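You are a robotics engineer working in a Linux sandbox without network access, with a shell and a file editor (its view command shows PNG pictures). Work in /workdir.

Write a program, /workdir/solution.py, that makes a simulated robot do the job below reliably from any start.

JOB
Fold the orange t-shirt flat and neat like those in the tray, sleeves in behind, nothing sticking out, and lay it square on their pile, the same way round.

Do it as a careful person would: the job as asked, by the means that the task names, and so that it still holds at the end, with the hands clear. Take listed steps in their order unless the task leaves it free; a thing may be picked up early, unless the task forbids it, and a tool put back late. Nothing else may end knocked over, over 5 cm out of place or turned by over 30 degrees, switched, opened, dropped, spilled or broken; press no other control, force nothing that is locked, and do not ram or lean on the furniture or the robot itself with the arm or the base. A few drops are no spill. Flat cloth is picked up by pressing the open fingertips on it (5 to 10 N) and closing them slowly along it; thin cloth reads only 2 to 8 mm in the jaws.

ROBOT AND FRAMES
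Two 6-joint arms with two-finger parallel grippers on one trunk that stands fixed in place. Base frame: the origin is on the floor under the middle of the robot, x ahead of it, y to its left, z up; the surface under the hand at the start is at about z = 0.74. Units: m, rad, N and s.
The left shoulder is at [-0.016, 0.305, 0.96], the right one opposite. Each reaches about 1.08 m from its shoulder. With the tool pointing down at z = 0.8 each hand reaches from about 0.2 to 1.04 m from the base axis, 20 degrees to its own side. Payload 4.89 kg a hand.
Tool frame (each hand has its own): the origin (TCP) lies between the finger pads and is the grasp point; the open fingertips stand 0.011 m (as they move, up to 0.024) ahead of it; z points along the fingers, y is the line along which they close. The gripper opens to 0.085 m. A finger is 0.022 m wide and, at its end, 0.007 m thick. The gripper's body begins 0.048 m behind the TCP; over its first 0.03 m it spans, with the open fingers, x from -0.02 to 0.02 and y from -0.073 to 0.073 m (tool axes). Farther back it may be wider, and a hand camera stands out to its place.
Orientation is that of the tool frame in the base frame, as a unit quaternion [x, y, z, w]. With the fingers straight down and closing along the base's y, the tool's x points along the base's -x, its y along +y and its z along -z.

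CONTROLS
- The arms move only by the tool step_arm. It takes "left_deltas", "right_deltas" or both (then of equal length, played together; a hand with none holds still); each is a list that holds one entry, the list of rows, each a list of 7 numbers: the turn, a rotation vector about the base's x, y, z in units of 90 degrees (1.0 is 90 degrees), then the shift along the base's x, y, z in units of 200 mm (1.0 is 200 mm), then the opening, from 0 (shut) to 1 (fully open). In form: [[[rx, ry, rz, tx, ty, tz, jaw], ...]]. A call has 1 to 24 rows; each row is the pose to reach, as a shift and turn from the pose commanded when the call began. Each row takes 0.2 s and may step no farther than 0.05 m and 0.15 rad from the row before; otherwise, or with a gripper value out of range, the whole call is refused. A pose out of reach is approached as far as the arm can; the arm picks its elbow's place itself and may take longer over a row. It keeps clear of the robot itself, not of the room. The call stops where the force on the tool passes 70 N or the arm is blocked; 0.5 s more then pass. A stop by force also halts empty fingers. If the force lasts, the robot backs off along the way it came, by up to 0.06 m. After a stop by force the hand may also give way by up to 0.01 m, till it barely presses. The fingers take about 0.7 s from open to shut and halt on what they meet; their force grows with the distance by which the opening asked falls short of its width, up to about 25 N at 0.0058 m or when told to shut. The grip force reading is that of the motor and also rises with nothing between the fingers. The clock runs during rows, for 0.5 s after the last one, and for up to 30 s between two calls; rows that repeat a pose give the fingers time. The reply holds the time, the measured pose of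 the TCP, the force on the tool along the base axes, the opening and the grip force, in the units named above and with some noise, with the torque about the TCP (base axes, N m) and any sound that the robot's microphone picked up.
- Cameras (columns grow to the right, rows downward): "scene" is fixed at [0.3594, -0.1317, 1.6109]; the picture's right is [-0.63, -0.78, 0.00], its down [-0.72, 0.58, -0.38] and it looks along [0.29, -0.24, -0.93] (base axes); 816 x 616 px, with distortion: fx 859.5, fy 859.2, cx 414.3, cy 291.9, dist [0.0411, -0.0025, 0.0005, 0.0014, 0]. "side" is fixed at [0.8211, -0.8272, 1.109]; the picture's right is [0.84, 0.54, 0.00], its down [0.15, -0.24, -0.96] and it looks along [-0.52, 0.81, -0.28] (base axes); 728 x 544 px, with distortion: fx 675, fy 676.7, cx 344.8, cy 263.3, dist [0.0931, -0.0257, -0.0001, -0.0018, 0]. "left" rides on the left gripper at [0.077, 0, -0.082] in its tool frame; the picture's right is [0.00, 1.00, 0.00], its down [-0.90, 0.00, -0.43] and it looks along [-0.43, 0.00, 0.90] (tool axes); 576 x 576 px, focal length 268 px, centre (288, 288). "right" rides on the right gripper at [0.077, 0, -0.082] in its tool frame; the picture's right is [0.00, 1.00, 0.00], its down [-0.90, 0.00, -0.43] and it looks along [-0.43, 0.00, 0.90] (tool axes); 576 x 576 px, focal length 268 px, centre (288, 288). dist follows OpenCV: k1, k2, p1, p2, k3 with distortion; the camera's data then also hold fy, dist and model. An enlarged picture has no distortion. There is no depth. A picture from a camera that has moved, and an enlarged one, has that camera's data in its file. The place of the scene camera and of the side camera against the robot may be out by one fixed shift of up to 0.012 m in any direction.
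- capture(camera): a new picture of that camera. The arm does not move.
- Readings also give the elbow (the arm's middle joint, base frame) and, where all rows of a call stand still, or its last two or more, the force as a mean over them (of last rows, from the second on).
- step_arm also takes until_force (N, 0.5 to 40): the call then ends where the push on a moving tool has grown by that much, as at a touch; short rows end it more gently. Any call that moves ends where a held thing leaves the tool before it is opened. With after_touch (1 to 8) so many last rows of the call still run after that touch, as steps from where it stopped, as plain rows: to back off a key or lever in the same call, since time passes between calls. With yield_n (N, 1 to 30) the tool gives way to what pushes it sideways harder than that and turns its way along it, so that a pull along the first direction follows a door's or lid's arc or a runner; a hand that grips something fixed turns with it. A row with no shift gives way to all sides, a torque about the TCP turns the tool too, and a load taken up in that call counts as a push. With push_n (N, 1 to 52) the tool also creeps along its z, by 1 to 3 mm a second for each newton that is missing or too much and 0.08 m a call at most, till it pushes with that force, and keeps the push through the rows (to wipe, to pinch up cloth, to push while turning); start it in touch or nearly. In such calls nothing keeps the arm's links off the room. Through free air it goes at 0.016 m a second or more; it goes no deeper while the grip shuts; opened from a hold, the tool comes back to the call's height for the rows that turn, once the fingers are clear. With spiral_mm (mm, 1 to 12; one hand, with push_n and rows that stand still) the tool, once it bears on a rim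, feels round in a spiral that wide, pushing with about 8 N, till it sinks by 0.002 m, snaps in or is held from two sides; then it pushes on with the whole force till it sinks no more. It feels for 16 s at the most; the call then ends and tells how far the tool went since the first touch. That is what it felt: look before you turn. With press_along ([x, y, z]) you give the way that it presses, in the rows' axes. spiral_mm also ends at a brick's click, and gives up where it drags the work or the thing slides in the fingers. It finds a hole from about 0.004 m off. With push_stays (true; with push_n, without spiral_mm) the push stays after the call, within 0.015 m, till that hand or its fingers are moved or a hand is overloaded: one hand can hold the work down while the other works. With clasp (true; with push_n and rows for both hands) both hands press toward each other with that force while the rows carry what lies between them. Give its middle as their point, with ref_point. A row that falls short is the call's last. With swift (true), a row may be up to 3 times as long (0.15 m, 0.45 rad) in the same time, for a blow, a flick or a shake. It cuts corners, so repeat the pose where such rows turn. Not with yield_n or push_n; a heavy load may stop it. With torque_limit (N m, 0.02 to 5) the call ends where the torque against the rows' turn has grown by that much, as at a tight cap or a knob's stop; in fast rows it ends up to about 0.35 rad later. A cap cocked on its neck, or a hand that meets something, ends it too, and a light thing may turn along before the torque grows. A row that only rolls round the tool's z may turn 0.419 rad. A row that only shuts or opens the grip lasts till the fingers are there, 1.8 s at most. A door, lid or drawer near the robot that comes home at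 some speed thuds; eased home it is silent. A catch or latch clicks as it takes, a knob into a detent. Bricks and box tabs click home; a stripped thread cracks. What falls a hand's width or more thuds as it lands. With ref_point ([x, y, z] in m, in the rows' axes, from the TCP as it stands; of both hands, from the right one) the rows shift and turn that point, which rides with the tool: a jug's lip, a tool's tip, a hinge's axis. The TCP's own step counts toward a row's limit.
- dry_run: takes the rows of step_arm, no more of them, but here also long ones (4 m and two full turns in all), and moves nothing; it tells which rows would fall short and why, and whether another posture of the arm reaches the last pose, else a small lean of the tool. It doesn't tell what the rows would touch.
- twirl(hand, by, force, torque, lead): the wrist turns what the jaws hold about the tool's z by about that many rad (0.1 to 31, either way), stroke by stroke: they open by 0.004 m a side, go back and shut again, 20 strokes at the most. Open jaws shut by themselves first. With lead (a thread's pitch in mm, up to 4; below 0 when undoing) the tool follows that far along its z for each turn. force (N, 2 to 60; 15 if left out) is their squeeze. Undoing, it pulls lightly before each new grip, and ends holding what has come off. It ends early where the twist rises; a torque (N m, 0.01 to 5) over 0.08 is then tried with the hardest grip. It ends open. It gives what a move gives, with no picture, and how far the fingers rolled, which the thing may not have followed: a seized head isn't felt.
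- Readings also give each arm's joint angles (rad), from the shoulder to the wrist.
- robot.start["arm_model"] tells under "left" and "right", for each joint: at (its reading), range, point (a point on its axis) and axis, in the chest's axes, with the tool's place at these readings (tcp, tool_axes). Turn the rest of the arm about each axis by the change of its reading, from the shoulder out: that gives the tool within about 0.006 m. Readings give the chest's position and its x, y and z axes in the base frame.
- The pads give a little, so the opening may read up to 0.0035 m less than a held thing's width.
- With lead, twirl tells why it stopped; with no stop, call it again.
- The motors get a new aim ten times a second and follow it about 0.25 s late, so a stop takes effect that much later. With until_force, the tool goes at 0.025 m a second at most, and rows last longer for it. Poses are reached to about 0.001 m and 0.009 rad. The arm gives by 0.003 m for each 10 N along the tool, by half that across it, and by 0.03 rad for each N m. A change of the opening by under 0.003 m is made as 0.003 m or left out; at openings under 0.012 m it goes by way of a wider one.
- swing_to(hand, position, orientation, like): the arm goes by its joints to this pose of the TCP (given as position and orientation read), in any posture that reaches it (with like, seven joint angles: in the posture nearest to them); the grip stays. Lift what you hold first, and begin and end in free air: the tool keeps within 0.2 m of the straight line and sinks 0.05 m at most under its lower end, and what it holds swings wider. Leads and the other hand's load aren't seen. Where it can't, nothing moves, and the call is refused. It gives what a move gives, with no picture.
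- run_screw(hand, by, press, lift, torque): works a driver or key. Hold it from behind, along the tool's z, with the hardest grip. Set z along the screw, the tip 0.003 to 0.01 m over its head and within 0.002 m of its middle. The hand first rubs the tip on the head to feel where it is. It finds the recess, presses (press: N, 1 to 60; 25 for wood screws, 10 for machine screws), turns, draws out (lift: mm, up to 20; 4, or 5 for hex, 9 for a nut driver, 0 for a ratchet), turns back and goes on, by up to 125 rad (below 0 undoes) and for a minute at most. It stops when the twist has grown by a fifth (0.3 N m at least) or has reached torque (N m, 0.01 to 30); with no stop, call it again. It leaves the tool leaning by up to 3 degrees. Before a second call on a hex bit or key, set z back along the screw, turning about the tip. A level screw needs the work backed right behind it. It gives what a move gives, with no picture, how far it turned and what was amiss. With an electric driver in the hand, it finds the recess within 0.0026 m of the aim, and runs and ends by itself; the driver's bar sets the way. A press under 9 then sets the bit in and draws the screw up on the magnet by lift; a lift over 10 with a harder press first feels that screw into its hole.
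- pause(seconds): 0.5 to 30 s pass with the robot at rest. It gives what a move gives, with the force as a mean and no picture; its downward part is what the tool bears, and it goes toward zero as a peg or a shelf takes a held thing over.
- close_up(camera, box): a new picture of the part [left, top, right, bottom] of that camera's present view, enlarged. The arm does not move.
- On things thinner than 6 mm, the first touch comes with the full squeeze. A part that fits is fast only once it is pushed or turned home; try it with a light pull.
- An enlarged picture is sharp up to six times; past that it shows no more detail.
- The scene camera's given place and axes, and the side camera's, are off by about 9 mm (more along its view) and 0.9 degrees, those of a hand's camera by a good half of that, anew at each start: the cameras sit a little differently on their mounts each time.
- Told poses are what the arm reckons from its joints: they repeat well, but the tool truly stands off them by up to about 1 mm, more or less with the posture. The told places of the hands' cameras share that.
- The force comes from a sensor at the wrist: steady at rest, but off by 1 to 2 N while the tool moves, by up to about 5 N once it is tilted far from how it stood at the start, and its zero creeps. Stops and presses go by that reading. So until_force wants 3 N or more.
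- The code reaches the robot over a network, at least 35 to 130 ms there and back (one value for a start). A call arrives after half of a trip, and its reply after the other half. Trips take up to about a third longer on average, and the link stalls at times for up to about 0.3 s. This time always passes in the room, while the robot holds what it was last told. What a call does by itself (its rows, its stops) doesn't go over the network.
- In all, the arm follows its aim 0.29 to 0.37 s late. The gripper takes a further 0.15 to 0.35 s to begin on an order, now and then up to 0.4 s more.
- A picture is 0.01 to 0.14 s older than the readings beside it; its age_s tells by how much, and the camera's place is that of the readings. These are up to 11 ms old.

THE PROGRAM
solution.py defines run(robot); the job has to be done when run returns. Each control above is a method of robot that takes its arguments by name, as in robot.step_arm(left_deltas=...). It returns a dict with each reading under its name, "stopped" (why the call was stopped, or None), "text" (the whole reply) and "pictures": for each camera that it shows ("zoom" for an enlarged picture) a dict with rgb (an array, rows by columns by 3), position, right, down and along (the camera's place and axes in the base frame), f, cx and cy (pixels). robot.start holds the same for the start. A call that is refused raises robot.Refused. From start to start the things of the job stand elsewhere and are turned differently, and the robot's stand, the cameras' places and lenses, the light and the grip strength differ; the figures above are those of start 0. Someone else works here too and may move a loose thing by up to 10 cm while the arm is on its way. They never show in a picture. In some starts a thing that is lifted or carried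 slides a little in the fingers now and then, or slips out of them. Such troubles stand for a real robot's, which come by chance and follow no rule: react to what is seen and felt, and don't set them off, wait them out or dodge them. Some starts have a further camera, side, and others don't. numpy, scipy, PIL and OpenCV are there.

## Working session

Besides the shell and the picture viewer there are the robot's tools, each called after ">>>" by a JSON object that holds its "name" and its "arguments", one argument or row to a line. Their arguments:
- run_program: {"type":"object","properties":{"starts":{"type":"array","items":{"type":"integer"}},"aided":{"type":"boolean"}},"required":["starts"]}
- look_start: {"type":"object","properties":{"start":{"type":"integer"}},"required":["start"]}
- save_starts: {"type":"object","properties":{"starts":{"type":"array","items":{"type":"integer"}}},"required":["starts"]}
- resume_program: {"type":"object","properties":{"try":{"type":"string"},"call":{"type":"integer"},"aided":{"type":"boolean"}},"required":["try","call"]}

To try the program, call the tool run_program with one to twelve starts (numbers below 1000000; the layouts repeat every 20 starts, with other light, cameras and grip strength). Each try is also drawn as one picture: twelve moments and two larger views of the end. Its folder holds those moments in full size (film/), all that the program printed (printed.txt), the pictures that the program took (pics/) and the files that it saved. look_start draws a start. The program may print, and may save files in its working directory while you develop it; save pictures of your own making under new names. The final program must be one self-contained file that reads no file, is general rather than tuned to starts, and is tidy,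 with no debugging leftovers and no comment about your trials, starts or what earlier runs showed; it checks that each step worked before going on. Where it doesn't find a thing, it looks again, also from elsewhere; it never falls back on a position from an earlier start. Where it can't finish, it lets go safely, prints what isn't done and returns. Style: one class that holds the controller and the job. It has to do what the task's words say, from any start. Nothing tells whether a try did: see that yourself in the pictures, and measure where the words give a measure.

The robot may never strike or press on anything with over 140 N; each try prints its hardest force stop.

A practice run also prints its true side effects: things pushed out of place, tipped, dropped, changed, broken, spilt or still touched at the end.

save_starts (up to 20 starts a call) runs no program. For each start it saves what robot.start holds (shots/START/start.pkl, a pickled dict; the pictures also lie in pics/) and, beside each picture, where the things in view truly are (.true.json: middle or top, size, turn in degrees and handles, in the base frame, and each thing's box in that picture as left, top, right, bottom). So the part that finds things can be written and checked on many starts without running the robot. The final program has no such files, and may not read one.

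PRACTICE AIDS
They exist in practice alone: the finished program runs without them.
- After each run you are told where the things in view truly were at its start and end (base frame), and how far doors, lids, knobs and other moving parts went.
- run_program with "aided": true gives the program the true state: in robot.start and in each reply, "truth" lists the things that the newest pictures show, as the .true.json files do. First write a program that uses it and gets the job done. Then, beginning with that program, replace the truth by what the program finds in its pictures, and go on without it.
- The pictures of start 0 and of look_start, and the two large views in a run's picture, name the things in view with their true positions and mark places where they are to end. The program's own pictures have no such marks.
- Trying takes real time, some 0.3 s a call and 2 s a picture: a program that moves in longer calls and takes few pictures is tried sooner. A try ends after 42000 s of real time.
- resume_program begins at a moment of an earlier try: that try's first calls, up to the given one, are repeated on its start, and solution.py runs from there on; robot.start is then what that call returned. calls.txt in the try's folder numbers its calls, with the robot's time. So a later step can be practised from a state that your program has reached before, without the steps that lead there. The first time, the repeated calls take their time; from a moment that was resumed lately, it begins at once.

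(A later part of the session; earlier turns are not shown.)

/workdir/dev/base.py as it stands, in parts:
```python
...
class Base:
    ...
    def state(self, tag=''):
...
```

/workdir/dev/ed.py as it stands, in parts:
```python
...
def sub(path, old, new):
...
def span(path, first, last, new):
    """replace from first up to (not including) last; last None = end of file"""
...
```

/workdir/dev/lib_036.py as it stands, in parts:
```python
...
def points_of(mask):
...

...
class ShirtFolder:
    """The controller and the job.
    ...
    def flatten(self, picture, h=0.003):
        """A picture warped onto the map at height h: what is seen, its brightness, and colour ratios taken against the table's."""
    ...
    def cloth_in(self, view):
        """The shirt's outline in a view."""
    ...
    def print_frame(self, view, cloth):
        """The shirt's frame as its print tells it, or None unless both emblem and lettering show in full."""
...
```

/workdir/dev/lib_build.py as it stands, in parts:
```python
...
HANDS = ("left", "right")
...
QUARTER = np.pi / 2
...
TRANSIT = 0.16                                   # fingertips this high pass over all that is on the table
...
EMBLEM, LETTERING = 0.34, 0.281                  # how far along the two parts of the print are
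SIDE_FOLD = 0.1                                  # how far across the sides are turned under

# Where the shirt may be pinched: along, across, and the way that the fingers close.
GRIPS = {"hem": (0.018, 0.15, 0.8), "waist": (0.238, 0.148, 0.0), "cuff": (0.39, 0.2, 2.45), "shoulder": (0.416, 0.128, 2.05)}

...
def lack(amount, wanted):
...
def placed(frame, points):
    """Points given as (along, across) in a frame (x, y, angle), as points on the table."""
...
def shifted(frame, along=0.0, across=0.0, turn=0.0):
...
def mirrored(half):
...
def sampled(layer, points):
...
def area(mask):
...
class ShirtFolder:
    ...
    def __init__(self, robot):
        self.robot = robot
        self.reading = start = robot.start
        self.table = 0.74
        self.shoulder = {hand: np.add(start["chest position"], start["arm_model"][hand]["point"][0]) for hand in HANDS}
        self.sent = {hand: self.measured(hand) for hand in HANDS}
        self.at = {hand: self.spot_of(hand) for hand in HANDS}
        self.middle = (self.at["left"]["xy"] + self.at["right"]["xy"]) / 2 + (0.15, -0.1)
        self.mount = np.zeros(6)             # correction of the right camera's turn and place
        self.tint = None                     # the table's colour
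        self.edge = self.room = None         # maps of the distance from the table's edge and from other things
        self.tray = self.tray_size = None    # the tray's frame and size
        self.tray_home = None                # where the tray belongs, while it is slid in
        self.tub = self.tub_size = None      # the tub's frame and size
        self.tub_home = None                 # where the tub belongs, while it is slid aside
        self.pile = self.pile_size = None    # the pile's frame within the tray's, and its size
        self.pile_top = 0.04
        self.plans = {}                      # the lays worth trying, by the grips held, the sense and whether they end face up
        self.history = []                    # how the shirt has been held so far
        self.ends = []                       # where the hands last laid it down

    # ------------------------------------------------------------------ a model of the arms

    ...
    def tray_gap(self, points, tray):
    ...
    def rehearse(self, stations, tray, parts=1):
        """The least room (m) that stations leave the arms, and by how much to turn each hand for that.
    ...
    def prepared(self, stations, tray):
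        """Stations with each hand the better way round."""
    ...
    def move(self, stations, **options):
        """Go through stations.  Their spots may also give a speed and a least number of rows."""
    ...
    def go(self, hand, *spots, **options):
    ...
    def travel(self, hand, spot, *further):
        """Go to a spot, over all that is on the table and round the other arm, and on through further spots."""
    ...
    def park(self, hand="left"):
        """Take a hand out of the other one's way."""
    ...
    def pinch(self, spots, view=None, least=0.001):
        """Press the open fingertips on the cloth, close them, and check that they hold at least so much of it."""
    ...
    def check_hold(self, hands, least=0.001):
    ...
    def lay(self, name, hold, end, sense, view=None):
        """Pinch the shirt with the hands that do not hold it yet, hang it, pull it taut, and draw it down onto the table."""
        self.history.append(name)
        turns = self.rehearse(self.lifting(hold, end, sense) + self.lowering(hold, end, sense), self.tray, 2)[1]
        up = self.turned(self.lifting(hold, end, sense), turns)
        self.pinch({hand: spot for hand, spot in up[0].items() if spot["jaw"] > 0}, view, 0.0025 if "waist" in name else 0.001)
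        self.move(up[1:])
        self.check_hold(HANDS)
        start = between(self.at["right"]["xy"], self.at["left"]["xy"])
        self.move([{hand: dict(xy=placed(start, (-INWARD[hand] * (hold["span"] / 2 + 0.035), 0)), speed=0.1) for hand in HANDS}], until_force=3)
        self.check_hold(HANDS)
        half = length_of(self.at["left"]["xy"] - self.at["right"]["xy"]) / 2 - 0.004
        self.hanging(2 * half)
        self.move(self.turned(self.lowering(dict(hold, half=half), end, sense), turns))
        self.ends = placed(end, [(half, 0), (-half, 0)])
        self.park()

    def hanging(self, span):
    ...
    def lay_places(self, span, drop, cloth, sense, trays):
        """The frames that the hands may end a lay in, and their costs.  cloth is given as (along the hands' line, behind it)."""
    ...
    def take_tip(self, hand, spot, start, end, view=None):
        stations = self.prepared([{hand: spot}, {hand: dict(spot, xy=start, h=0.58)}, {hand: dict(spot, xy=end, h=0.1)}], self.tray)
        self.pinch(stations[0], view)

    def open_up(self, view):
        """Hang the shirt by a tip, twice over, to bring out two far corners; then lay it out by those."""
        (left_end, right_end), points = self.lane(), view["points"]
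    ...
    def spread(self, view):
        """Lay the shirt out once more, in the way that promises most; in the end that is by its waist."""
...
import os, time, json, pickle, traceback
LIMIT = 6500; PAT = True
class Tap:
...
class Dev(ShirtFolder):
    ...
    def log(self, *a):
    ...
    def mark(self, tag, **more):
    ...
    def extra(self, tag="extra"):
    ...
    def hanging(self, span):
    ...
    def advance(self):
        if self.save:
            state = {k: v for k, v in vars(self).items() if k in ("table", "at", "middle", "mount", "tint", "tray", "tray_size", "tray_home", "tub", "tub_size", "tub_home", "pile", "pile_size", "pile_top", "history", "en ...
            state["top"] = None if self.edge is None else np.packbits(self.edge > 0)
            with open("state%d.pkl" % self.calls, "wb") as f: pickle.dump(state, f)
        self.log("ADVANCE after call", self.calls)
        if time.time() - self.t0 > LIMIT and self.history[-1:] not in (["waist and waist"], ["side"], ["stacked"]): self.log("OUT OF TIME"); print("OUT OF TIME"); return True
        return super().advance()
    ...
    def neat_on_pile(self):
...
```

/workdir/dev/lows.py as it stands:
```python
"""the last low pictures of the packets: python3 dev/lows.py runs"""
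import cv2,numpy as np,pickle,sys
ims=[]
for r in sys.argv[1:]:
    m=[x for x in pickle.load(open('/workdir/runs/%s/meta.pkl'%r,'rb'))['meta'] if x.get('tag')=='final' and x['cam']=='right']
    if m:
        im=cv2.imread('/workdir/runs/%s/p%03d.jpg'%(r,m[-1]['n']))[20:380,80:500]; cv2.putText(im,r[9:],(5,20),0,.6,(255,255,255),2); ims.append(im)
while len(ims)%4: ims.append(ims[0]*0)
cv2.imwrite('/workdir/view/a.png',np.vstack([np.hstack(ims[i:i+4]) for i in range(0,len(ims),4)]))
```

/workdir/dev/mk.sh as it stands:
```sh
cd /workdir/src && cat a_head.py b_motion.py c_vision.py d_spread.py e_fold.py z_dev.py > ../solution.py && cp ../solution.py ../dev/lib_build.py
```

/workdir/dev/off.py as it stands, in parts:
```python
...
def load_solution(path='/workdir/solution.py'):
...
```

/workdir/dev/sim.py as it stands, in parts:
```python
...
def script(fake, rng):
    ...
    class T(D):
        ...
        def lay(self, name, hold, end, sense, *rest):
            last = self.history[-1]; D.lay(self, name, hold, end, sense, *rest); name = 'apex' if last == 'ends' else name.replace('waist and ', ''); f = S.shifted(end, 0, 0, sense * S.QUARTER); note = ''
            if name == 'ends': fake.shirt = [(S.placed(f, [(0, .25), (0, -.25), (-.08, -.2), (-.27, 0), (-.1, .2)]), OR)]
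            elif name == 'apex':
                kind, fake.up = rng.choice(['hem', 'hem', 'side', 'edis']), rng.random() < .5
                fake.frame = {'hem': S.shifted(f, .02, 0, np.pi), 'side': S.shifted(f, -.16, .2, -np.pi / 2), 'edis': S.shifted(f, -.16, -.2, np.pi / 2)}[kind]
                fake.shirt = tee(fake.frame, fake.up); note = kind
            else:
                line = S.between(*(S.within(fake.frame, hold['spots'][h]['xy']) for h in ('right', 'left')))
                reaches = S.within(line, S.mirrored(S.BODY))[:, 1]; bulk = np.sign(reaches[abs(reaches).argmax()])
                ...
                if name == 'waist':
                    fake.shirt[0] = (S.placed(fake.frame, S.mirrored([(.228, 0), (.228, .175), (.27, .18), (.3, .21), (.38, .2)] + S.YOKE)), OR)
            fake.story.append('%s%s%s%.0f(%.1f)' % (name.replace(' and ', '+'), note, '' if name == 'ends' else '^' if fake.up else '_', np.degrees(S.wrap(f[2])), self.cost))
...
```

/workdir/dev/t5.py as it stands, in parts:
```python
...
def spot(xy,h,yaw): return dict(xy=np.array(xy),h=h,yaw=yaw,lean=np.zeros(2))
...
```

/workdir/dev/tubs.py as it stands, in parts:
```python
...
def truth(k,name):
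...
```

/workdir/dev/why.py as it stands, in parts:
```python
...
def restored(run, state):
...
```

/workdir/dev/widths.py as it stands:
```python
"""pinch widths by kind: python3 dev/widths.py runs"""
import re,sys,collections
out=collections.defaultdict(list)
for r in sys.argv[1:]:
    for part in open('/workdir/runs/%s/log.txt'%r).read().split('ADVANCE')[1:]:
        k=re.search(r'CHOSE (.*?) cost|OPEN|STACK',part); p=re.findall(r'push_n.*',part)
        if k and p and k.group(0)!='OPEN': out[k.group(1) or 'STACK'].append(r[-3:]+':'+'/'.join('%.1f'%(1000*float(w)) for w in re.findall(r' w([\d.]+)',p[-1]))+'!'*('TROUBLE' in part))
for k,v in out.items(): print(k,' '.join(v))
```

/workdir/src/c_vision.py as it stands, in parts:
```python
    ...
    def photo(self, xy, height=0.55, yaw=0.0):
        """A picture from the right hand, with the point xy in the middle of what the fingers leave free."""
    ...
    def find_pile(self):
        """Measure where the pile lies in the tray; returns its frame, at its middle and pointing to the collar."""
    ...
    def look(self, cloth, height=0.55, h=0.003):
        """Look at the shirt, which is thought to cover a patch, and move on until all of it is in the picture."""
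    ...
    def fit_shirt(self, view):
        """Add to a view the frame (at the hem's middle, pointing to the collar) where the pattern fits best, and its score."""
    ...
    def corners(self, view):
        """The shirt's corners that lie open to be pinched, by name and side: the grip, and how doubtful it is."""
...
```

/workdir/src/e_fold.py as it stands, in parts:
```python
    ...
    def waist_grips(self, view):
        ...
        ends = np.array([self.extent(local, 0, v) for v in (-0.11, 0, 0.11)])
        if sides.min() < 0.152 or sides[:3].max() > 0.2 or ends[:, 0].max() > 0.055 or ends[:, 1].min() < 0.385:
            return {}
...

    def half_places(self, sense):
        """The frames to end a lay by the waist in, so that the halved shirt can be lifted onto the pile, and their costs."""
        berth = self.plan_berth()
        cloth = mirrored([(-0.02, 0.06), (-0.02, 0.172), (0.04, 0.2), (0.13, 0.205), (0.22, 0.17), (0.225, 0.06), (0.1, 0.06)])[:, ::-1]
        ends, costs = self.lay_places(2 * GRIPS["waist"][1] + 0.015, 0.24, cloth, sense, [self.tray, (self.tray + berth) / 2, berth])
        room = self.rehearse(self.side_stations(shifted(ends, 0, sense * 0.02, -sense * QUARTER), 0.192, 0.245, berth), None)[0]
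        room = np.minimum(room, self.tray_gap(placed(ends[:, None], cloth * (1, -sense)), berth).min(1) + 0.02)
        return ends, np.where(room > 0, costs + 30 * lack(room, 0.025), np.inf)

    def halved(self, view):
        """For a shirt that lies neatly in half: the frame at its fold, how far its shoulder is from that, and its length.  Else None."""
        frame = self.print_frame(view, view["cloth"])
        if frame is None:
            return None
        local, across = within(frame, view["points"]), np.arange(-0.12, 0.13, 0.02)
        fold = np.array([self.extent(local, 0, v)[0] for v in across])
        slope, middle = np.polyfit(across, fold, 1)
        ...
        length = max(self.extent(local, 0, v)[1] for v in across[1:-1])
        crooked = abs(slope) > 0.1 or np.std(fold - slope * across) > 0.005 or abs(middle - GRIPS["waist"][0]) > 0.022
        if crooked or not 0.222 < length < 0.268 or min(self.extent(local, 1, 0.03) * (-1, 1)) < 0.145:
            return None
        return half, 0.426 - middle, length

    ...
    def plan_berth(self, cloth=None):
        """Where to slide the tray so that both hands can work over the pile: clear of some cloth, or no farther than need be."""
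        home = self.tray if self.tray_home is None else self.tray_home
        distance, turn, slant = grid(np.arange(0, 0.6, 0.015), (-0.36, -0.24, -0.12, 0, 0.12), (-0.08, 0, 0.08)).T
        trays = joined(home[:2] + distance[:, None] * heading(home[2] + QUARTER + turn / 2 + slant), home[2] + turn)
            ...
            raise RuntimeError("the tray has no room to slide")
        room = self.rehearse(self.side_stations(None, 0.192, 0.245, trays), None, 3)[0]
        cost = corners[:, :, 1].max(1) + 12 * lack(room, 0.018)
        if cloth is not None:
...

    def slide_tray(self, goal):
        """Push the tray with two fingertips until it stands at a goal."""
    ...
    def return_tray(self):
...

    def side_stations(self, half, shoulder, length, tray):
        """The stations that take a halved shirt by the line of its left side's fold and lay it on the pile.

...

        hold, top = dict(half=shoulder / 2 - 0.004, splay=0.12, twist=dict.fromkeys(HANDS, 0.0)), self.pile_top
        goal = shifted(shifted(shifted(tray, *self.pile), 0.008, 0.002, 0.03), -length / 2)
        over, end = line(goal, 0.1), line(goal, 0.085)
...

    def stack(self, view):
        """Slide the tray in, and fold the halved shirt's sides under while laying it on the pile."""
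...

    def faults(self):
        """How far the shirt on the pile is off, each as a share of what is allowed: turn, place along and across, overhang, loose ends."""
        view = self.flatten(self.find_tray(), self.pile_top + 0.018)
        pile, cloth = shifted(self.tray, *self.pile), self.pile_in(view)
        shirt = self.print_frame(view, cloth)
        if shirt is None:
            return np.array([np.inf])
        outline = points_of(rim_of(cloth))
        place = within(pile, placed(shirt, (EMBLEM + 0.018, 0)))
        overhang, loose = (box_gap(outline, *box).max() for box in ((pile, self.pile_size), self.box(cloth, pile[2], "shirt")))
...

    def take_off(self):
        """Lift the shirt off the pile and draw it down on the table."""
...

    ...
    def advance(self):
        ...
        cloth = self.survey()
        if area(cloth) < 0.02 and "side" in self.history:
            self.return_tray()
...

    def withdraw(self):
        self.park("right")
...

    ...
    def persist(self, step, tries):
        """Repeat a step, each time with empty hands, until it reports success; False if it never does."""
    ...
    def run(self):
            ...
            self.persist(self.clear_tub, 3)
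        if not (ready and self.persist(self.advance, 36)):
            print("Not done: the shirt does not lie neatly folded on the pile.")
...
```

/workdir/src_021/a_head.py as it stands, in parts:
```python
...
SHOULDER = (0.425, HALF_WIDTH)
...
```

```bash
cd /workdir && cat > /tmp/e.py <<'EOF'
from ed import *
sub(A, '"waist": (0.238, 0.148, 0.0)', '"waist": (0.247, 0.148, 0.0)')
sub(A, '''SIDE_FOLD = 0.1                                  # how far across the sides are turned under
''', '''SHOULDER = 0.426                                 # how far along the upper end of a side fold is held
HALF_FOLD, SIDE_FOLD = 0.243, 0.1                # how far along the shirt is halved, and how far across its sides are turned under
''')
sub(B, '''        self.ends = []                       # where the hands last laid it down
''', '''        self.ends = []                       # where the hands last laid it down
        self.in_half = False                 # whether that was by its waist
''')
sub(D, '''        self.ends = placed(end, [(half, 0), (-half, 0)])
''', '''        self.ends, self.in_half = placed(end, [(half, 0), (-half, 0)]), "waist" in name
''')
sub(D, '''        self.pinch(stations[0], view)

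    def open_up''', '''        self.pinch(stations[0], view)
        self.in_half = False

    def open_up''')
span(E, '''        berth = self.plan_berth()
''', '''    def halved(self, view):''', '''        berth = self.plan_berth()
        cloth = mirrored([(-0.02, 0.06), (-0.02, 0.172), (0.04, 0.2), (0.13, 0.205), (0.22, 0.17), (0.22, 0.06), (0.1, 0.06)])[:, ::-1]
        ends, costs = self.lay_places(2 * GRIPS["waist"][1] + 0.015, 0.245, cloth, sense, [self.tray, (self.tray + berth) / 2, berth])
        halves = shifted(ends, 0, sense * 0.02, -sense * QUARTER)
        room = self.side_room(placed(ends[:, None], cloth * (1, -sense)), berth, halves)
        return ends, np.where(room > 0, costs + 30 * lack(room, 0.025), np.inf)

    def side_room(self, cloth, berth, half, *shape):
        """The room (m) for taking a halved shirt, which covers some points, to the pile in the tray at a berth."""
        stations = self.side_stations(berth, half, *shape)
        return np.min([self.rehearse(stations, None, 2)[0] + 0.008, self.tray_gap(cloth, berth).min(-1) + 0.012,
                       *(sampled(self.edge, spot["xy"]) - 0.018 for spot in stations[0].values())], axis=0)

''')
sub(E, '''abs(middle - GRIPS["waist"][0]) > 0.022
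        if crooked or not 0.222 < length < 0.268 or''', '''abs(middle - HALF_FOLD) > 0.016
        if crooked or not 0.22 < length < 0.262 or''')
sub(E, 'return half, 0.426 - middle, length', 'return half, SHOULDER - middle, length')
sub(E, '(-0.36, -0.24, -0.12, 0, 0.12)', 'np.arange(-4, 2) * 0.12')
sub(E, '''self.rehearse(self.side_stations(None, 0.192, 0.245, trays), None, 3)[0]
        cost = corners[:, :, 1].max(1) + 12 * lack(room, 0.018)''', '''self.rehearse(self.side_stations(trays), None, 3)[0]
        cost = corners[:, :, 1].max(1) + 12 * lack(room, 0.01)''')
sub(E, 'def side_stations(self, half, shoulder, length, tray):', 'def side_stations(self, tray, half=None, shoulder=SHOULDER - HALF_FOLD, length=HALF_FOLD):')
sub(E, '0.008, 0.002, 0.03), -length / 2)', '0.003, 0.002, 0.03), -length / 2)')
span(E, '''    def stack(self, view):''', '''    def faults(self):''', '''    def can_stack(self, view):
        """Whether the shirt lies neatly in half, where the hands can take it to the pile, and has not slipped them too often."""
        shape = self.halved(view)
        if shape is None or self.history[-4:] == ["side"] * 4:
            return False
        return self.side_room(view["points"], self.plan_berth(view["points"]), *shape) > 0

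    def stack(self, view):
        """Slide the tray in, and fold the halved shirt's sides under while laying it on the pile."""
        tries = self.history[-2:].count("side")
        self.history.append("side")
        self.find_pile()
        berth = self.plan_berth(view["points"])
        if self.tray_home is None:
            self.tray_home = self.tray
        self.slide_tray(berth)
        self.find_pile()
        view = self.look(view["cloth"], 0.42 + 0.05 * tries, 0.006)
        shape = self.halved(view)
        if shape is None:
            raise RuntimeError("the halved shirt has been disturbed")
        stations = self.prepared(self.side_stations(self.tray, *shape), None)
        self.pinch(stations[0], view, 0.003 - 0.0004 * tries)
        self.move(stations[1:5])
        self.check_hold(HANDS)
        self.hanging(0.0)
        self.move(stations[5:])
        self.history.append("stacked")
        self.park()
        self.pat(-0.097, -0.078)

    def pat(self, along, across):
        """Press the shirt on the pile flat at one place."""
        pile = shifted(self.tray, *self.pile)
        self.travel("right", dict(xy=placed(pile, (along, across)), h=TRANSIT, yaw=pile[2], jaw=0, lean=(0, 0)))
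        self.go("right", dict(h=self.pile_top + 0.07, speed=0.24), dict(h=self.pile_top + 0.015, speed=0.08), dict(h=TRANSIT, speed=0.15), dict(jaw=1.0))

''')
sub(E, 'placed(shirt, (EMBLEM + 0.018, 0))', 'placed(shirt, (EMBLEM + 0.02, 0))')
span(E, '''        if area(cloth) < 0.02 and "side" in self.history:''', '''    def withdraw(self):''', '''        if area(cloth) < 0.01 and "side" in self.history:
            self.return_tray()
            if self.history[-1] == "stacked" and self.faults().max() < 1:
                return True
            self.take_off()
            return False
        view = self.look(cloth)
        self.fit_shirt(view)
        if self.in_half and self.can_stack(view):
            self.stack(view)
        elif self.tray_home is not None:
            self.return_tray()
        elif self.in_half:
            self.open_up(view)
        else:
            self.spread(view)
        return False

''')
sub(E, 'self.persist(self.advance, 36)', 'self.persist(self.advance, 60)')
span(Z, '''    def faults(self):''', '''    def take_off(self):''', '''    def faults(self):
        return self.neat_on_pile()
    def peek(self, note):
        self.photo(self.tray[:2], 0.3); self.mark("pat"); t = self.truth.get("orange t-shirt"); self.log("PAT", note, t and (t["top_z"], t["centre"], t["corners"])); self.extra("pat")
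    def pat(self, *place):
        self.peek("before"); super().pat(*place); self.peek(place)
        for place in PATS:
            super().pat(*place); self.peek(place)
''')
sub(Z, 'LIMIT = 6500; PAT = True', 'LIMIT = 7500; PATS = [(-0.097, 0.078), (0.06, -0.078), (0.06, 0.078), (-0.02, -0.078), (-0.02, 0.078)]')
sub(Z, '"history", "ends",', '"history", "ends", "in_half",')
EOF
PYTHONPATH=dev:$PYTHONPATH python3 /tmp/e.py; sh dev/mk.sh; PYTHONPATH=dev:$PYTHONPATH python3 dev/t8.py; grep -h "SLID \|SLIDE" runs/036_start41[034]/log.txt | cut -c15-
```

```text
400 tray [ 0.52 -0.87  0.21] berth [ 0.52 -0.37 -0.03] left 0.07 near 0.31 +1 0.54 0.02   0 c0.49 edge 0.048 | -1 0.72 -0.04 160 c0.64 edge 0.056
401 tray [ 0.43 -0.69  0.25] berth [ 0.46 -0.29 -0.23] left 0.18 near 0.21 +1 0.68 -0.28  90 c0.19 edge 0.304 | -1 0.76 0.04 150 c0.22 edge 0.062
403 tray [ 0.52 -0.93  0.01] berth [ 0.63 -0.45 -0.47] left 0.02 near 0.32 +1 0.58 -0.04   0 c0.15 edge 0.064 | -1 0.66 -0.06 160 c0.57 edge 0.030
405 tray [ 0.46 -0.86  0.06] berth [ 0.58 -0.41 -0.42] left 0.07 near 0.31 +1 0.54 0.02   0 c0.11 edge 0.050 | -1 0.68 -0.04 160 c0.19 edge 0.058
406 tray [ 0.43 -0.84  0.24] berth [ 0.47 -0.35 -0.24] left 0.07 near 0.29 +1 0.68 -0.28  90 c0.26 edge 0.198 | -1 0.72 -0.02 160 c0.38 edge 0.038
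407 tray [ 0.65 -0.76 -0.21] berth [ 0.76 -0.44 -0.57] left 0.18 near 0.41 +1 0.64 0.06  20 c0.16 edge 0.064 | -1 0.70 0.04 150 c0.20 edge 0.058
409 tray [ 0.53 -0.79  0.1 ] berth [ 0.55 -0.37 -0.02] left 0.12 near 0.32 +1 0.54 0.04  10 c0.24 edge 0.060 | -1 0.52 0.06 180 c0.30 edge 0.052
410 tray [ 0.66 -0.8   0.07] berth [ 0.69 -0.42 -0.41] left 0.08 near 0.42 +1 0.62 -0.02   0 c0.19 edge 0.048 | -1 0.74 -0.02 160 c0.24 edge 0.044
413 tray [ 0.56 -0.83 -0.29] berth [ 0.7  -0.48 -0.65] left 0.12 near 0.31 +1 0.56 -0.08  20 c0.16 edge 0.102 | -1 0.66 -0.18  40 cinf edge 0.204
414 tray [ 0.52 -0.68  0.11] berth [ 0.53 -0.37 -0.01] left 0.22 near 0.32 +1 0.68 0.04  60 c0.49 edge 0.048 | -1 0.94 -0.22 110 cinf edge 0.132
416 tray [ 0.58 -0.87  0.05] berth [ 0.62 -0.43 -0.43] left 0.07 near 0.37 +1 0.58 0.00   0 c0.18 edge 0.060 | -1 0.68 -0.02 160 c0.26 edge 0.040
418 tray [ 0.53 -0.78 -0.13] berth [ 0.64 -0.45 -0.49] left 0.08 near 0.31 +1 0.56 -0.02   0 c0.15 edge 0.094 | -1 0.66 -0.04 160 c0.23 edge 0.066
 SLIDE [ 0.66  -0.805  0.074] to [ 0.651 -0.55  -0.166]
 SLID [ 0.651 -0.558 -0.162]
 SLIDE [ 0.651 -0.558 -0.161] to [ 0.651 -0.55  -0.166]
 SLID [ 0.652 -0.558 -0.16 ]
 SLIDE [ 0.651 -0.558 -0.161] to [ 0.651 -0.55  -0.166]
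 SLID [ 0.651 -0.558 -0.161]
 SLIDE [ 0.652 -0.558 -0.162] to [ 0.66  -0.805  0.074]
 SLID [ 0.66  -0.796  0.075]
 SLIDE [ 0.558 -0.83  -0.289] to [ 0.734 -0.399 -0.649]
 SLID [ 0.732 -0.406 -0.648]
 SLIDE [ 0.732 -0.406 -0.648] to [ 0.734 -0.399 -0.649]
 SLID [ 0.732 -0.406 -0.649]
 SLIDE [ 0.732 -0.405 -0.645] to [ 0.558 -0.83  -0.289]
 SLID [ 0.56  -0.823 -0.289]
 SLIDE [ 0.522 -0.682  0.117] to [ 0.545 -0.308 -0.243]
 SLID [ 0.545 -0.315 -0.242]
 SLIDE [ 0.545 -0.315 -0.239] to [ 0.522 -0.682  0.117]
 SLID [ 0.522 -0.677  0.119]
```

```bash
cd /workdir && sed -i 's/(.228, 0), (.228, .175)/(.241, 0), (.241, .175)/' dev/sim.py && cat dev/simall.sh && time sh dev/simall.sh 2>&1 | cut -c1-260
```

```text
cd /workdir; o=${1:-0}
(timeout 560 python3 dev/sim.py $(seq $o 2 $((o+19))) > /tmp/a.txt 2>&1 &  timeout 560 python3 dev/sim.py $(seq $((o+1)) 2 $((o+19))) > /tmp/b.txt 2>&1; wait); cat /tmp/a.txt /tmp/b.txt | sort -n | sed 's/shoulder/sh/g' | cut -c1-330
0 t 352 cpu 50 tub ends-180(1.6) apexside^-170(2.4) waist^-170(0.4) push STACKED push tub   [-0.001 -0.     0.001]
1 t 351 cpu 54 tub ends-180(1.4) apexedis^160(2.5) waist^60(0.1) push STACKED push tub   [-0.001 -0.     0.001]
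2 t 385 cpu 60 tub ends-180(1.5) apexhem_-50(2.5) hem+sh^-170(2.4) waist^60(0.3) push STACKED push tub   [-0.001  0.     0.002]
3 t 389 cpu 62 tub ends0(1.6) apexhem_-170(2.3) hem+sh^-10(2.4) waist^90(0.4) push STACKED push tub   [-0.    -0.     0.004]
4 t 377 cpu 65 tub ends-180(1.5) apexedis_170(2.3) hem+hem^-160(1.8) waist^-160(0.2) push STACKED push tub   [-0.001  0.     0.001]
5 t 386 cpu 62 tub ends-180(1.5) apexhem_-180(2.4) sh+sh^-180(1.8) waist^70(0.3) push STACKED push tub   [-0.001 -0.     0.006]
6 t 354 cpu 49 tub ends-180(1.5) apexside^-170(3.5) waist^-170(0.3) push STACKED push tub   [-0.001 -0.     0.   ]
7 t 382 cpu 64 tub ends-180(1.5) apexside_-180(2.2) hem+hem^10(2.0) waist^60(0.3) push STACKED push tub   [-0.001 -0.    -0.003]
8 t 345 cpu 48 tub ends-180(1.5) apexhem^170(2.3) waist^170(0.2) push STACKED push tub   [-0.001  0.    -0.001]
9 t 385 cpu 62 tub ends-180(1.5) apexedis_-180(3.6) hem+hem^-160(1.8) waist^110(0.3) push STACKED push tub   [-0.001 -0.     0.002]
10 t 378 cpu 62 tub ends-180(1.5) apexhem_-180(3.7) sh+sh^-180(1.9) waist^70(0.3) push STACKED push tub   [-0.001  0.     0.002]
11 t 382 cpu 65 tub ends-180(1.5) apexedis_-180(3.6) hem+hem^-160(1.9) waist^160(0.2) push STACKED push tub   [-0.001 -0.     0.002]
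12 t 353 cpu 56 tub ends-180(1.4) apexedis^170(2.3) waist^90(0.1) push STACKED push tub   [-0.001  0.    -0.001]
13 t 384 cpu 64 tub ends-180(1.3) apexedis_-180(3.4) hem+hem^-160(1.7) waist^-180(0.0) push STACKED push tub   [-0.001 -0.    -0.003]
14 t 378 cpu 63 tub ends-180(1.8) apexside_170(2.8) hem+hem^160(2.1) waist^160(0.5) push STACKED push tub   [-0.001 -0.001  0.001]
15 t 349 cpu 52 tub ends-180(1.4) apexside^-50(2.2) waist^50(0.1) push STACKED push tub   [-0.001  0.    -0.001]
16 t 348 cpu 53 tub ends-180(1.5) apexedis^-180(2.4) waist^70(0.3) push STACKED push tub   [-0.001 -0.     0.001]
17 t 381 cpu 65 tub ends-180(1.5) apexhem_-170(2.4) sh+sh^-170(1.8) waist^60(0.3) push STACKED push tub   [-0.001 -0.     0.005]
18 t 349 cpu 54 tub ends-180(1.4) apexhem^-180(3.5) waist^100(0.2) push STACKED push tub   [-0.001 -0.001 -0.001]
real	9m20.085s
user	15m52.924s
sys	0m16.158s
```

```bash
cd /workdir && sed -i 's/ends\[:, 1\].min() < 0.385/ends[:, 1].min() < 0.35/' src/e_fold.py && sh dev/mk.sh; grep -B7 "fell short" runs/036_start400/log.txt | cut -c1-330; grep -B4 "disturbed" runs/036_start405/log.txt | cut -c1-200; cat > dev/t7.py <<'EOF'
from halves import *
run='036_start405'
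st=sorted(int(re.search(r'state(\d+)',g).group(1)) for g in glob.glob('/workdir/runs/%s/state*.pkl'%run)); f=restored(run,st[1]); f.at['right']['jaw']=1
O=load_solution('/workdir/dev/lib_036.py')
for n in (109,):
    f.tray=f.meta[n]['tray']; v=f.flatten(f.pic(n),.006); v['cloth']=f.cloth_in(v); v['points']=points_of(v['cloth']); print(f.halved(v), area(v['cloth']))
    o=O.ShirtFolder.__new__(O.ShirtFolder); vars(o).update(vars(f)); w=o.flatten(f.pic(n),.006); w['cloth']=o.cloth_in(w); print(o.print_frame(w,w['cloth']))
EOF
PYTHONPATH=dev:$PYTHONPATH python3 dev/t7.py
```

```text
[1125.3  6232]   #553 left_de,right_d,until_f rows 6 dt 5.0  | l [0.59, -0.129, 0.768] w0.0381 F[-0.1, 0.6, 1.8] | r [0.902, -0.189, 0.767] w0.0387 F[-0.2, 1.3, -0.2]
[1128.9  6266]   #554 left_de,right_d,push_n,press_a rows 11 dt 3.6  | l [0.59, -0.13, 0.768] w0.0035 F[1.3, -0.6, 9.2] | r [0.902, -0.188, 0.767] w0.0067 F[-2.7, 1.9, 8.3]
[1132.2  6299]   #555 left_de,right_d,swift rows 12 dt 3.3  | l [0.806, -0.183, 1.183] w0.0032 F[-1.8, -2.7, -5.4] | r [0.872, -0.504, 1.188] w0.0061 F[0.0, 1.7, -1.7]
[1133.7  6313]   #556 left_de,right_d,until_f rows 7 dt 1.5 stopped in row 2 (right hand): the force on the tool changed by as much as was asked; the commanded pose now l | l [0.806, -0.173, 1.184] w0.0032 F[-1.7, -1.6, -5.0] | r [0.874, -0.513, 1.188] w0.0051 F[-0.5, -0.3, -1.0]
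[1133.7  6313] span 0.332
[1133.7  6315] PIC 181 hang corners [[0.868, -0.529, 1.164], [0.817, -0.412, 0.87], [0.807, -0.182, 1.065], [0.879, -0.264, 1.011]] neck [0.782, -0.23, 1.073] open 0.18 top 1.187
[1137.7  6366]   #558 left_de,right_d rows 24 dt 4.0  SHORT:time: 1137.7 left_position: [0.4053, -0.2578, 0.7816] left_orientation: [0.23, 0.944, 0.101, 0.214] left_wrist_force: [-2.5, -0.3, -2.0] left_moment: [0.03, -0.4, -0.01] left_width: 0.0032 left_grippe | l [0.405, -0.258, 0.782] w0.0032 F[-2.5, -0.3, -2.0] | r [0.457, -0
[1137.7  6366] TROUBLE an arm fell short of its aim
[ 649.1  4416]   #327 right_d,swift rows 2 dt 1.4  | r [0.518, -0.329, 1.184] w0.0847 F[-0.6, 0.3, 0.9]
[ 649.1  4416] PIC 108 pile corners [[0.852, -0.066, 0.742], [0.926, -0.377, 0.744], [0.886, -0.445, 0.755], [0.774, -0.043, 0.741]] neck [0.922, -0.235, 0.747] open 0.5 top 0.772
[ 649.1  4416] PILE [ 0.475 -0.325] -17.0 [0.224 0.2  ] ([0.478, -0.323, 0.776], -106.0) tray [ 0.475 -0.329 -0.287] [0.321 0.272] ([0.475, -0.329, 0.747], -107.0)
[ 651.0  4418]   #329 right_d,swift rows 4 dt 1.9  | r [0.808, -0.245, 1.184] w0.0847 F[-0.2, 0.6, 0.2]
[ 651.0  4418] TROUBLE the halved shirt has been disturbed
(array([ 0.68628763, -0.27099808,  0.20116302]), np.float64(0.19581715606519765), np.float64(0.25030186958107914)) 0.092
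[ 0.47825107 -0.11792768 -0.38817928]
```

```bash
cd /workdir
rm -rf src_037; cp -r src src_037
```

```text
(no output)
```

>>> {"name": "run_program", "arguments": {
  "starts": [420,422,423,424,427,428,430,431,432,435,437,439],
  "aided": true
}}

```text
start 420: the program ran to its end; ended at 856 s after 439 calls; force stops 0; side effects: none; picture: runs/037_start420/film.png
truly, at the start (base frame, m): orange t-shirt middle [0.561, -0.43, 0.775], its own corners (two of the hem, then the upper outer ends) [[0.642, -0.435, 0.742], [0.566, -0.453, 0.741], [0.544, -0.332, 0.741], [0.622, -0.503, 0.743]], the middle of its top edge [0.47, -0.377, 0.741], 17% lying open; folded club shirt middle [0.522, -0.856, 0.776], turned -77.0 degrees
truly, at the end (base frame, m): orange t-shirt middle [0.517, -0.854, 0.797], its own corners (two of the hem, then the upper outer ends) [[0.629, -0.8, 0.788], [0.625, -0.854, 0.788], [0.524, -0.804, 0.787], [0.541, -0.895, 0.796]], the middle of its top edge [0.638, -0.827, 0.8], 28% lying open; folded club shirt middle [0.522, -0.85, 0.776], turned -77.0 degrees; folded club shirt middle [0.525, -0.852, 0.755], turned -80.0 degrees
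tips ends cuff+hem tips ends shoulder+shoulder tips ends cuff+cuff hem+hem shoulder+shoulder waist+waist side stacked

start 422: the program ran to its end; ended at 657 s after 357 calls; force stops 0; side effects: none; picture: runs/037_start422/film.png
truly, at the start (base frame, m): orange t-shirt middle [0.511, -0.38, 0.775], its own corners (two of the hem, then the upper outer ends) [[0.592, -0.385, 0.742], [0.516, -0.403, 0.741], [0.494, -0.282, 0.741], [0.572, -0.453, 0.743]], the middle of its top edge [0.42, -0.327, 0.741], 17% lying open; folded club shirt middle [0.481, -0.764, 0.776], turned -75.0 degrees; folded club shirt middle [0.483, -0.766, 0.755], turned -78.0 degrees; shirt tray middle [0.482, -0.771, 0.747], turned -77.0 degrees
truly, at the end (base frame, m): orange t-shirt middle [0.471, -0.762, 0.799], its own corners (two of the hem, then the upper outer ends) [[0.567, -0.68, 0.788], [0.554, -0.738, 0.788], [0.45, -0.727, 0.791], [0.505, -0.773, 0.801]], the middle of its top edge [0.603, -0.744, 0.788], 28% lying open; folded club shirt middle [0.482, -0.758, 0.776], turned -75.0 degrees; folded club shirt middle [0.485, -0.759, 0.755], turned -78.0 degrees; shirt tray middle [0.483, -0.764, 0.747], turned -77.0 degrees
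tips ends cuff+hem cuff+cuff hem+hem shoulder+shoulder waist+waist waist+waist side stacked

start 423: the program ran to its end; ended at 1542 s after 692 calls; force stops 0; side effects: none; picture: runs/037_start423/film.png
truly, at the start (base frame, m): orange t-shirt middle [0.529, -0.46, 0.775], its own corners (two of the hem, then the upper outer ends) [[0.448, -0.456, 0.742], [0.524, -0.437, 0.741], [0.545, -0.558, 0.741], [0.468, -0.387, 0.743]], the middle of its top edge [0.62, -0.513, 0.741], 17% lying open; wash tub middle [0.824, -0.146, 0.782], turned -87.0 degrees
truly, at the end (base frame, m): orange t-shirt middle [0.552, -0.162, 0.758], its own corners (two of the hem, then the upper outer ends) [[0.277, -0.089, 0.742], [0.535, -0.149, 0.742], [0.657, -0.038, 0.76], [0.537, -0.241, 0.747]], the middle of its top edge [0.663, -0.188, 0.741], 26% lying open
OUT OF TIME
tips tips tips tips ends cuff+hem tips tips tips ends cuff+hem tips ends cuff+hem shoulder+shoulder hem+hem tips tips ends cuff+hem tips tips tips tips

start 424: the program ran to its end; ended at 520 s after 289 calls; force stops 0; side effects: none; picture: runs/037_start424/film.png
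truly, at the start (base frame, m): orange t-shirt middle [0.611, -0.28, 0.775], its own corners (two of the hem, then the upper outer ends) [[0.692, -0.285, 0.742], [0.616, -0.303, 0.741], [0.594, -0.182, 0.741], [0.672, -0.353, 0.743]], the middle of its top edge [0.52, -0.227, 0.741], 17% lying open; folded club shirt middle [0.568, -0.695, 0.776], turned -84.0 degrees; folded club shirt middle [0.57, -0.7, 0.755], turned -87.0 degrees; shirt tray middle [0.568, -0.702, 0.747], turned -85.0 degrees
truly, at the end (base frame, m): orange t-shirt middle [0.556, -0.691, 0.798], its own corners (two of the hem, then the upper outer ends) [[0.672, -0.626, 0.795], [0.674, -0.701, 0.788], [0.567, -0.64, 0.787], [0.556, -0.715, 0.804]], the middle of its top edge [0.672, -0.68, 0.799], 28% lying open; folded club shirt middle [0.567, -0.689, 0.776], turned -84.0 degrees; folded club shirt middle [0.569, -0.693, 0.755], turned -87.0 degrees; shirt tray middle [0.566, -0.696, 0.747], turned -85.0 degrees
tips ends cuff+cuff cuff+hem waist+waist side stacked

start 427: the program ran to its end; ended at 506 s after 289 calls; force stops 0; side effects: none; picture: runs/037_start427/film.png
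truly, at the start (base frame, m): orange t-shirt middle [0.661, -0.33, 0.775], its own corners (two of the hem, then the upper outer ends) [[0.742, -0.335, 0.742], [0.666, -0.353, 0.741], [0.644, -0.232, 0.741], [0.722, -0.403, 0.743]], the middle of its top edge [0.57, -0.277, 0.741], 17% lying open
truly, at the end (base frame, m): orange t-shirt middle [0.647, -0.752, 0.798], its own corners (two of the hem, then the upper outer ends) [[0.772, -0.752, 0.788], [0.743, -0.8, 0.797], [0.661, -0.714, 0.787], [0.658, -0.793, 0.801]], the middle of its top edge [0.758, -0.768, 0.798], 29% lying open; folded club shirt middle [0.655, -0.75, 0.776], turned -101.0 degrees
tips ends cuff+cuff hem+hem waist+waist side stacked

start 428: the program ran to its end; ended at 508 s after 287 calls; force stops 0; side effects: none; picture: runs/037_start428/film.png
truly, at the start (base frame, m): orange t-shirt middle [0.529, -0.31, 0.775], its own corners (two of the hem, then the upper outer ends) [[0.448, -0.305, 0.742], [0.524, -0.287, 0.741], [0.546, -0.408, 0.741], [0.468, -0.237, 0.743]], the middle of its top edge [0.62, -0.363, 0.741], 17% lying open; folded club shirt middle [0.507, -0.724, 0.776], turned -93.0 degrees; folded club shirt middle [0.505, -0.736, 0.755], turned -96.0 degrees; shirt tray middle [0.506, -0.731, 0.747], turned -95.0 degrees; wash tub middle [0.861, 0.014, 0.782], turned -95.0 degrees
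truly, at the end (base frame, m): orange t-shirt middle [0.49, -0.721, 0.797], its own corners (two of the hem, then the upper outer ends) [[0.625, -0.702, 0.793], [0.604, -0.773, 0.788], [0.48, -0.7, 0.79], [0.507, -0.758, 0.795]], the middle of its top edge [0.6, -0.721, 0.797], 30% lying open; folded club shirt middle [0.51, -0.719, 0.776], turned -94.0 degrees; folded club shirt middle [0.507, -0.731, 0.755], turned -96.0 degrees; shirt tray middle [0.508, -0.726, 0.747], turned -95.0 degrees
tips ends cuff+hem cuff+hem waist+waist side stacked

start 430: the program ran to its end; ended at 519 s after 289 calls; force stops 0; side effects: none; picture: runs/037_start430/film.png
truly, at the start (base frame, m): orange t-shirt middle [0.661, -0.43, 0.775], its own corners (two of the hem, then the upper outer ends) [[0.742, -0.435, 0.742], [0.666, -0.453, 0.741], [0.644, -0.332, 0.741], [0.722, -0.503, 0.743]], the middle of its top edge [0.57, -0.377, 0.741], 17% lying open; folded club shirt middle [0.66, -0.798, 0.776], turned -85.0 degrees; folded club shirt middle [0.662, -0.802, 0.755], turned -87.0 degrees; shirt tray middle [0.659, -0.805, 0.747], turned -86.0 degrees
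truly, at the end (base frame, m): orange t-shirt middle [0.651, -0.796, 0.797], its own corners (two of the hem, then the upper outer ends) [[0.772, -0.76, 0.79], [0.764, -0.819, 0.788], [0.646, -0.759, 0.787], [0.682, -0.836, 0.797]], the middle of its top edge [0.774, -0.782, 0.795], 29% lying open
tips ends cuff+hem hem+hem waist+waist side stacked

start 431: the program ran to its end; ended at 528 s after 289 calls; force stops 0; side effects: none; picture: runs/037_start431/film.png
truly, at the start (base frame, m): orange t-shirt middle [0.561, -0.33, 0.775], its own corners (two of the hem, then the upper outer ends) [[0.642, -0.335, 0.742], [0.566, -0.353, 0.741], [0.544, -0.232, 0.741], [0.622, -0.403, 0.743]], the middle of its top edge [0.47, -0.277, 0.741], 17% lying open; folded club shirt middle [0.559, -0.775, 0.776], turned -80.0 degrees; folded club shirt middle [0.562, -0.776, 0.755], turned -83.0 degrees; shirt tray middle [0.559, -0.782, 0.747], turned -82.0 degrees
truly, at the end (base frame, m): orange t-shirt middle [0.535, -0.777, 0.798], its own corners (two of the hem, then the upper outer ends) [[0.662, -0.735, 0.795], [0.659, -0.78, 0.788], [0.538, -0.73, 0.787], [0.554, -0.789, 0.805]], the middle of its top edge [0.639, -0.749, 0.799], 28% lying open; folded club shirt middle [0.559, -0.77, 0.776], turned -80.0 degrees; folded club shirt middle [0.561, -0.771, 0.755], turned -83.0 degrees; shirt tray middle [0.559, -0.777, 0.747], turned -81.0 degrees
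tips ends cuff+cuff hem+hem waist+waist side stacked

start 432: the program ran to its end; ended at 646 s after 352 calls; force stops 0; side effects: none; picture: runs/037_start432/film.png
truly, at the start (base frame, m): orange t-shirt middle [0.561, -0.33, 0.775], its own corners (two of the hem, then the upper outer ends) [[0.642, -0.335, 0.742], [0.566, -0.353, 0.741], [0.544, -0.232, 0.741], [0.622, -0.403, 0.743]], the middle of its top edge [0.47, -0.277, 0.741], 17% lying open; folded club shirt middle [0.532, -0.772, 0.776], turned -103.0 degrees; folded club shirt middle [0.528, -0.783, 0.755], turned -106.0 degrees; shirt tray middle [0.529, -0.778, 0.747], turned -104.0 degrees; wash tub middle [0.827, 0.029, 0.782], turned -93.0 degrees
truly, at the end (base frame, m): orange t-shirt middle [0.527, -0.77, 0.798], its own corners (two of the hem, then the upper outer ends) [[0.66, -0.755, 0.802], [0.641, -0.821, 0.788], [0.536, -0.73, 0.787], [0.525, -0.805, 0.798]], the middle of its top edge [0.631, -0.789, 0.807], 29% lying open; folded club shirt middle [0.535, -0.766, 0.776], turned -103.0 degrees; folded club shirt middle [0.531, -0.778, 0.755], turned -106.0 degrees; shirt tray middle [0.533, -0.773, 0.747], turned -104.0 degrees
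tips ends shoulder+shoulder tips ends cuff+cuff hem+hem waist+waist side stacked

start 435: the program ran to its end; ended at 664 s after 352 calls; force stops 0; side effects: none; picture: runs/037_start435/film.png
truly, at the start (base frame, m): orange t-shirt middle [0.579, -0.36, 0.775], its own corners (two of the hem, then the upper outer ends) [[0.498, -0.356, 0.742], [0.574, -0.337, 0.741], [0.595, -0.458, 0.741], [0.518, -0.287, 0.743]], the middle of its top edge [0.67, -0.413, 0.741], 17% lying open
truly, at the end (base frame, m): orange t-shirt middle [0.519, -0.812, 0.797], its own corners (two of the hem, then the upper outer ends) [[0.655, -0.776, 0.797], [0.632, -0.833, 0.788], [0.536, -0.769, 0.787], [0.522, -0.863, 0.801]], the middle of its top edge [0.631, -0.802, 0.795], 28% lying open; folded club shirt middle [0.537, -0.809, 0.776], turned -92.0 degrees; folded club shirt middle [0.534, -0.82, 0.755], turned -95.0 degrees; shirt tray middle [0.536, -0.816, 0.747], turned -94.0 degrees
tips ends cuff+hem tips ends cuff+hem cuff+cuff waist+waist side stacked

start 437: the program ran to its end; ended at 711 s after 375 calls; force stops 0; side effects: none; picture: runs/037_start437/film.png
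truly, at the start (base frame, m): orange t-shirt middle [0.561, -0.38, 0.775], its own corners (two of the hem, then the upper outer ends) [[0.642, -0.385, 0.742], [0.566, -0.403, 0.741], [0.544, -0.282, 0.741], [0.622, -0.453, 0.743]], the middle of its top edge [0.47, -0.327, 0.741], 17% lying open
truly, at the end (base frame, m): orange t-shirt middle [0.548, -0.776, 0.798], its own corners (two of the hem, then the upper outer ends) [[0.68, -0.723, 0.788], [0.665, -0.799, 0.788], [0.547, -0.732, 0.787], [0.581, -0.76, 0.799]], the middle of its top edge [0.66, -0.786, 0.796], 30% lying open; folded club shirt middle [0.565, -0.773, 0.776], turned -88.0 degrees; folded club shirt middle [0.564, -0.78, 0.755], turned -90.0 degrees; shirt tray middle [0.564, -0.78, 0.747], turned -89.0 degrees
tips ends cuff+cuff hem+hem waist+waist tips ends cuff+cuff waist+waist side stacked

start 439: the program ran to its end; ended at 754 s after 400 calls; force stops 0; side effects: none; picture: runs/037_start439/film.png
truly, at the start (base frame, m): orange t-shirt middle [0.579, -0.41, 0.775], its own corners (two of the hem, then the upper outer ends) [[0.498, -0.405, 0.742], [0.574, -0.387, 0.741], [0.596, -0.508, 0.741], [0.518, -0.337, 0.743]], the middle of its top edge [0.67, -0.463, 0.741], 17% lying open; wash tub middle [0.89, -0.097, 0.782], turned -99.0 degrees
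truly, at the end (base frame, m): orange t-shirt middle [0.56, -0.871, 0.798], its own corners (two of the hem, then the upper outer ends) [[0.686, -0.837, 0.793], [0.67, -0.889, 0.791], [0.571, -0.82, 0.787], [0.59, -0.896, 0.8]], the middle of its top edge [0.679, -0.89, 0.799], 28% lying open; folded club shirt middle [0.572, -0.866, 0.776], turned -94.0 degrees
tips ends hem+hem shoulder+shoulder tips ends cuff+hem shoulder+shoulder hem+hem waist+waist side stacked
```

```bash
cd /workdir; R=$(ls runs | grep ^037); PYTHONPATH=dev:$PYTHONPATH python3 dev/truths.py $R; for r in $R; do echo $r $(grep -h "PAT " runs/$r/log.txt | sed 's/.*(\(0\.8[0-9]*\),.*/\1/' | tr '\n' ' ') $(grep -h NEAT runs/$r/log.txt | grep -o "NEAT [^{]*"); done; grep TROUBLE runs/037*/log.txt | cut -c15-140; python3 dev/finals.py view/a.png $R
```

```text
420   corners [[-113, -98], [117, -95], [117, 97], [-120, 89]] z [-2, 12, 6, 12] centre [-6, -3] neck [118, -4] top 0.82 open 0.28
422   corners [[-129, -87], [97, -103], [105, 103], [-123, 94]] z [9, 15, 14, 31] centre [-12, -1] neck [121, -18] top 0.824 open 0.28
037_start423 -
424   corners [[-122, -85], [117, -102], [120, 97], [-121, 96]] z [5, 20, 12, 24] centre [-11, -1] neck [105, -2] top 0.823 open 0.28
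427   corners [[-104, -101], [120, -97], [124, 94], [-115, 97]] z [-13, 17, 22, -16] centre [-7, -3] neck [105, 2] top 0.826 open 0.29
428   corners [[-130, -110], [110, -101], [124, 94], [-125, 94]] z [8, 26, 20, 0] centre [-20, -3] neck [90, 4] top 0.817 open 0.3
430   corners [[-123, -102], [113, -99], [119, 96], [-109, 99]] z [9, 11, 20, 32] centre [-9, -5] neck [114, -2] top 0.823 open 0.29
431   corners [[-129, -97], [95, -102], [123, 77], [-134, 93]] z [4, 14, 3, 27] centre [-25, -3] neck [82, 7] top 0.818 open 0.28
432   corners [[-116, -105], [135, -96], [110, 91], [-110, 98]] z [11, 20, 15, -9] centre [-7, -6] neck [99, -1] top 0.818 open 0.29
435   corners [[-102, -113], [115, -99], [115, 96], [-130, 94]] z [9, 4, 16, 23] centre [-18, -4] neck [94, 10] top 0.831 open 0.28
437   corners [[-133, -105], [111, -102], [116, 95], [-121, 93]] z [-4, 7, 32, 18] centre [-17, -2] neck [94, -16] top 0.822 open 0.3
439   corners [[-126, -99], [109, -100], [113, 98], [-122, 90]] z [5, 15, 8, 0] centre [-12, -6] neck [108, -16] top 0.819 open 0.28
{'name': 'folded club shirt', 'centre': [0.572, -0.866, 0.776], 'size': [0.215, 0.244, 0.021], 'yaw': -94.0, 'tilt': 0, 'foot_top_z': [0.766, 0.786]}
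037_start420 0.83 0.82 0.82 0.82 0.82 0.82 0.82 NEAT [0.34 0.22 0.12 0.53 0.47]
037_start422 0.836 0.824 0.824 0.824 0.824 0.825 0.825 NEAT [0.24 0.4 0.01 0.46 0.63]
037_start423
037_start424 0.83 0.823 0.823 0.823 0.823 0.823 0.823 NEAT [0.1 0.09 0.06 0.32 0.28]
037_start427 0.836 0.825 0.825 0.825 0.825 0.826 0.826 NEAT [0.23 0.08 0.33 0.26 0.57]
037_start428 0.819 0.818 0.817 0.817 0.817 0.817 0.817 NEAT [0.03 0.48 0.14 0.45 0.39]
037_start430 0.831 0.822 0.822 0.822 0.822 0.823 0.823 NEAT [0.02 0.15 0.22 0.42 0.69]
037_start431 0.825 0.819 0.819 0.819 0.819 0.819 0.818 NEAT [0.48 0.9 0.32 0.67 0.81]
037_start432 0.827 0.82 0.82 0.82 0.818 0.818 0.818 NEAT [0.21 0.41 0.12 0.49 0.55]
037_start435 0.838 0.833 0.833 0.833 0.833 0.831 0.831 NEAT [0.5 0.44 0.27 0.53 0.34]
037_start437 0.827 0.827 0.824 0.824 0.824 0.824 0.822 NEAT [0.19 0.38 0.09 0.42 0.26]
037_start439 0.825 0.819 0.819 0.819 0.819 0.819 0.819 NEAT [0.2 0.05 0.04 0.35 0.39]
422/log.txt:[ 422.0  2789] TROUBLE the left hand holds too little cloth
423/log.txt:[ 160.9   896] TROUBLE there is no room to lay the shirt out
423/log.txt:[ 208.9  1239] TROUBLE a move was stopped: stopped in row 5 (right hand): the held thing left the tool; the comman
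423/log.txt:[ 282.0  1696] TROUBLE there is no room to lay the shirt out
423/log.txt:[ 506.8  3101] TROUBLE there is no room to lay the shirt out
423/log.txt:[ 583.1  3567] TROUBLE there is no room to lay the shirt out
423/log.txt:[ 966.6  5396] TROUBLE the shirt has moved
423/log.txt:[1032.1  5655] TROUBLE there is no room to lay the shirt out
423/log.txt:[1255.7  6660] TROUBLE there is no room to lay the shirt out
423/log.txt:[1332.8  6996] TROUBLE there is no room to lay the shirt out
423/log.txt:[1412.8  7323] TROUBLE there is no room to lay the shirt out
423/log.txt:[1492.2  7624] TROUBLE there is no room to lay the shirt out
```

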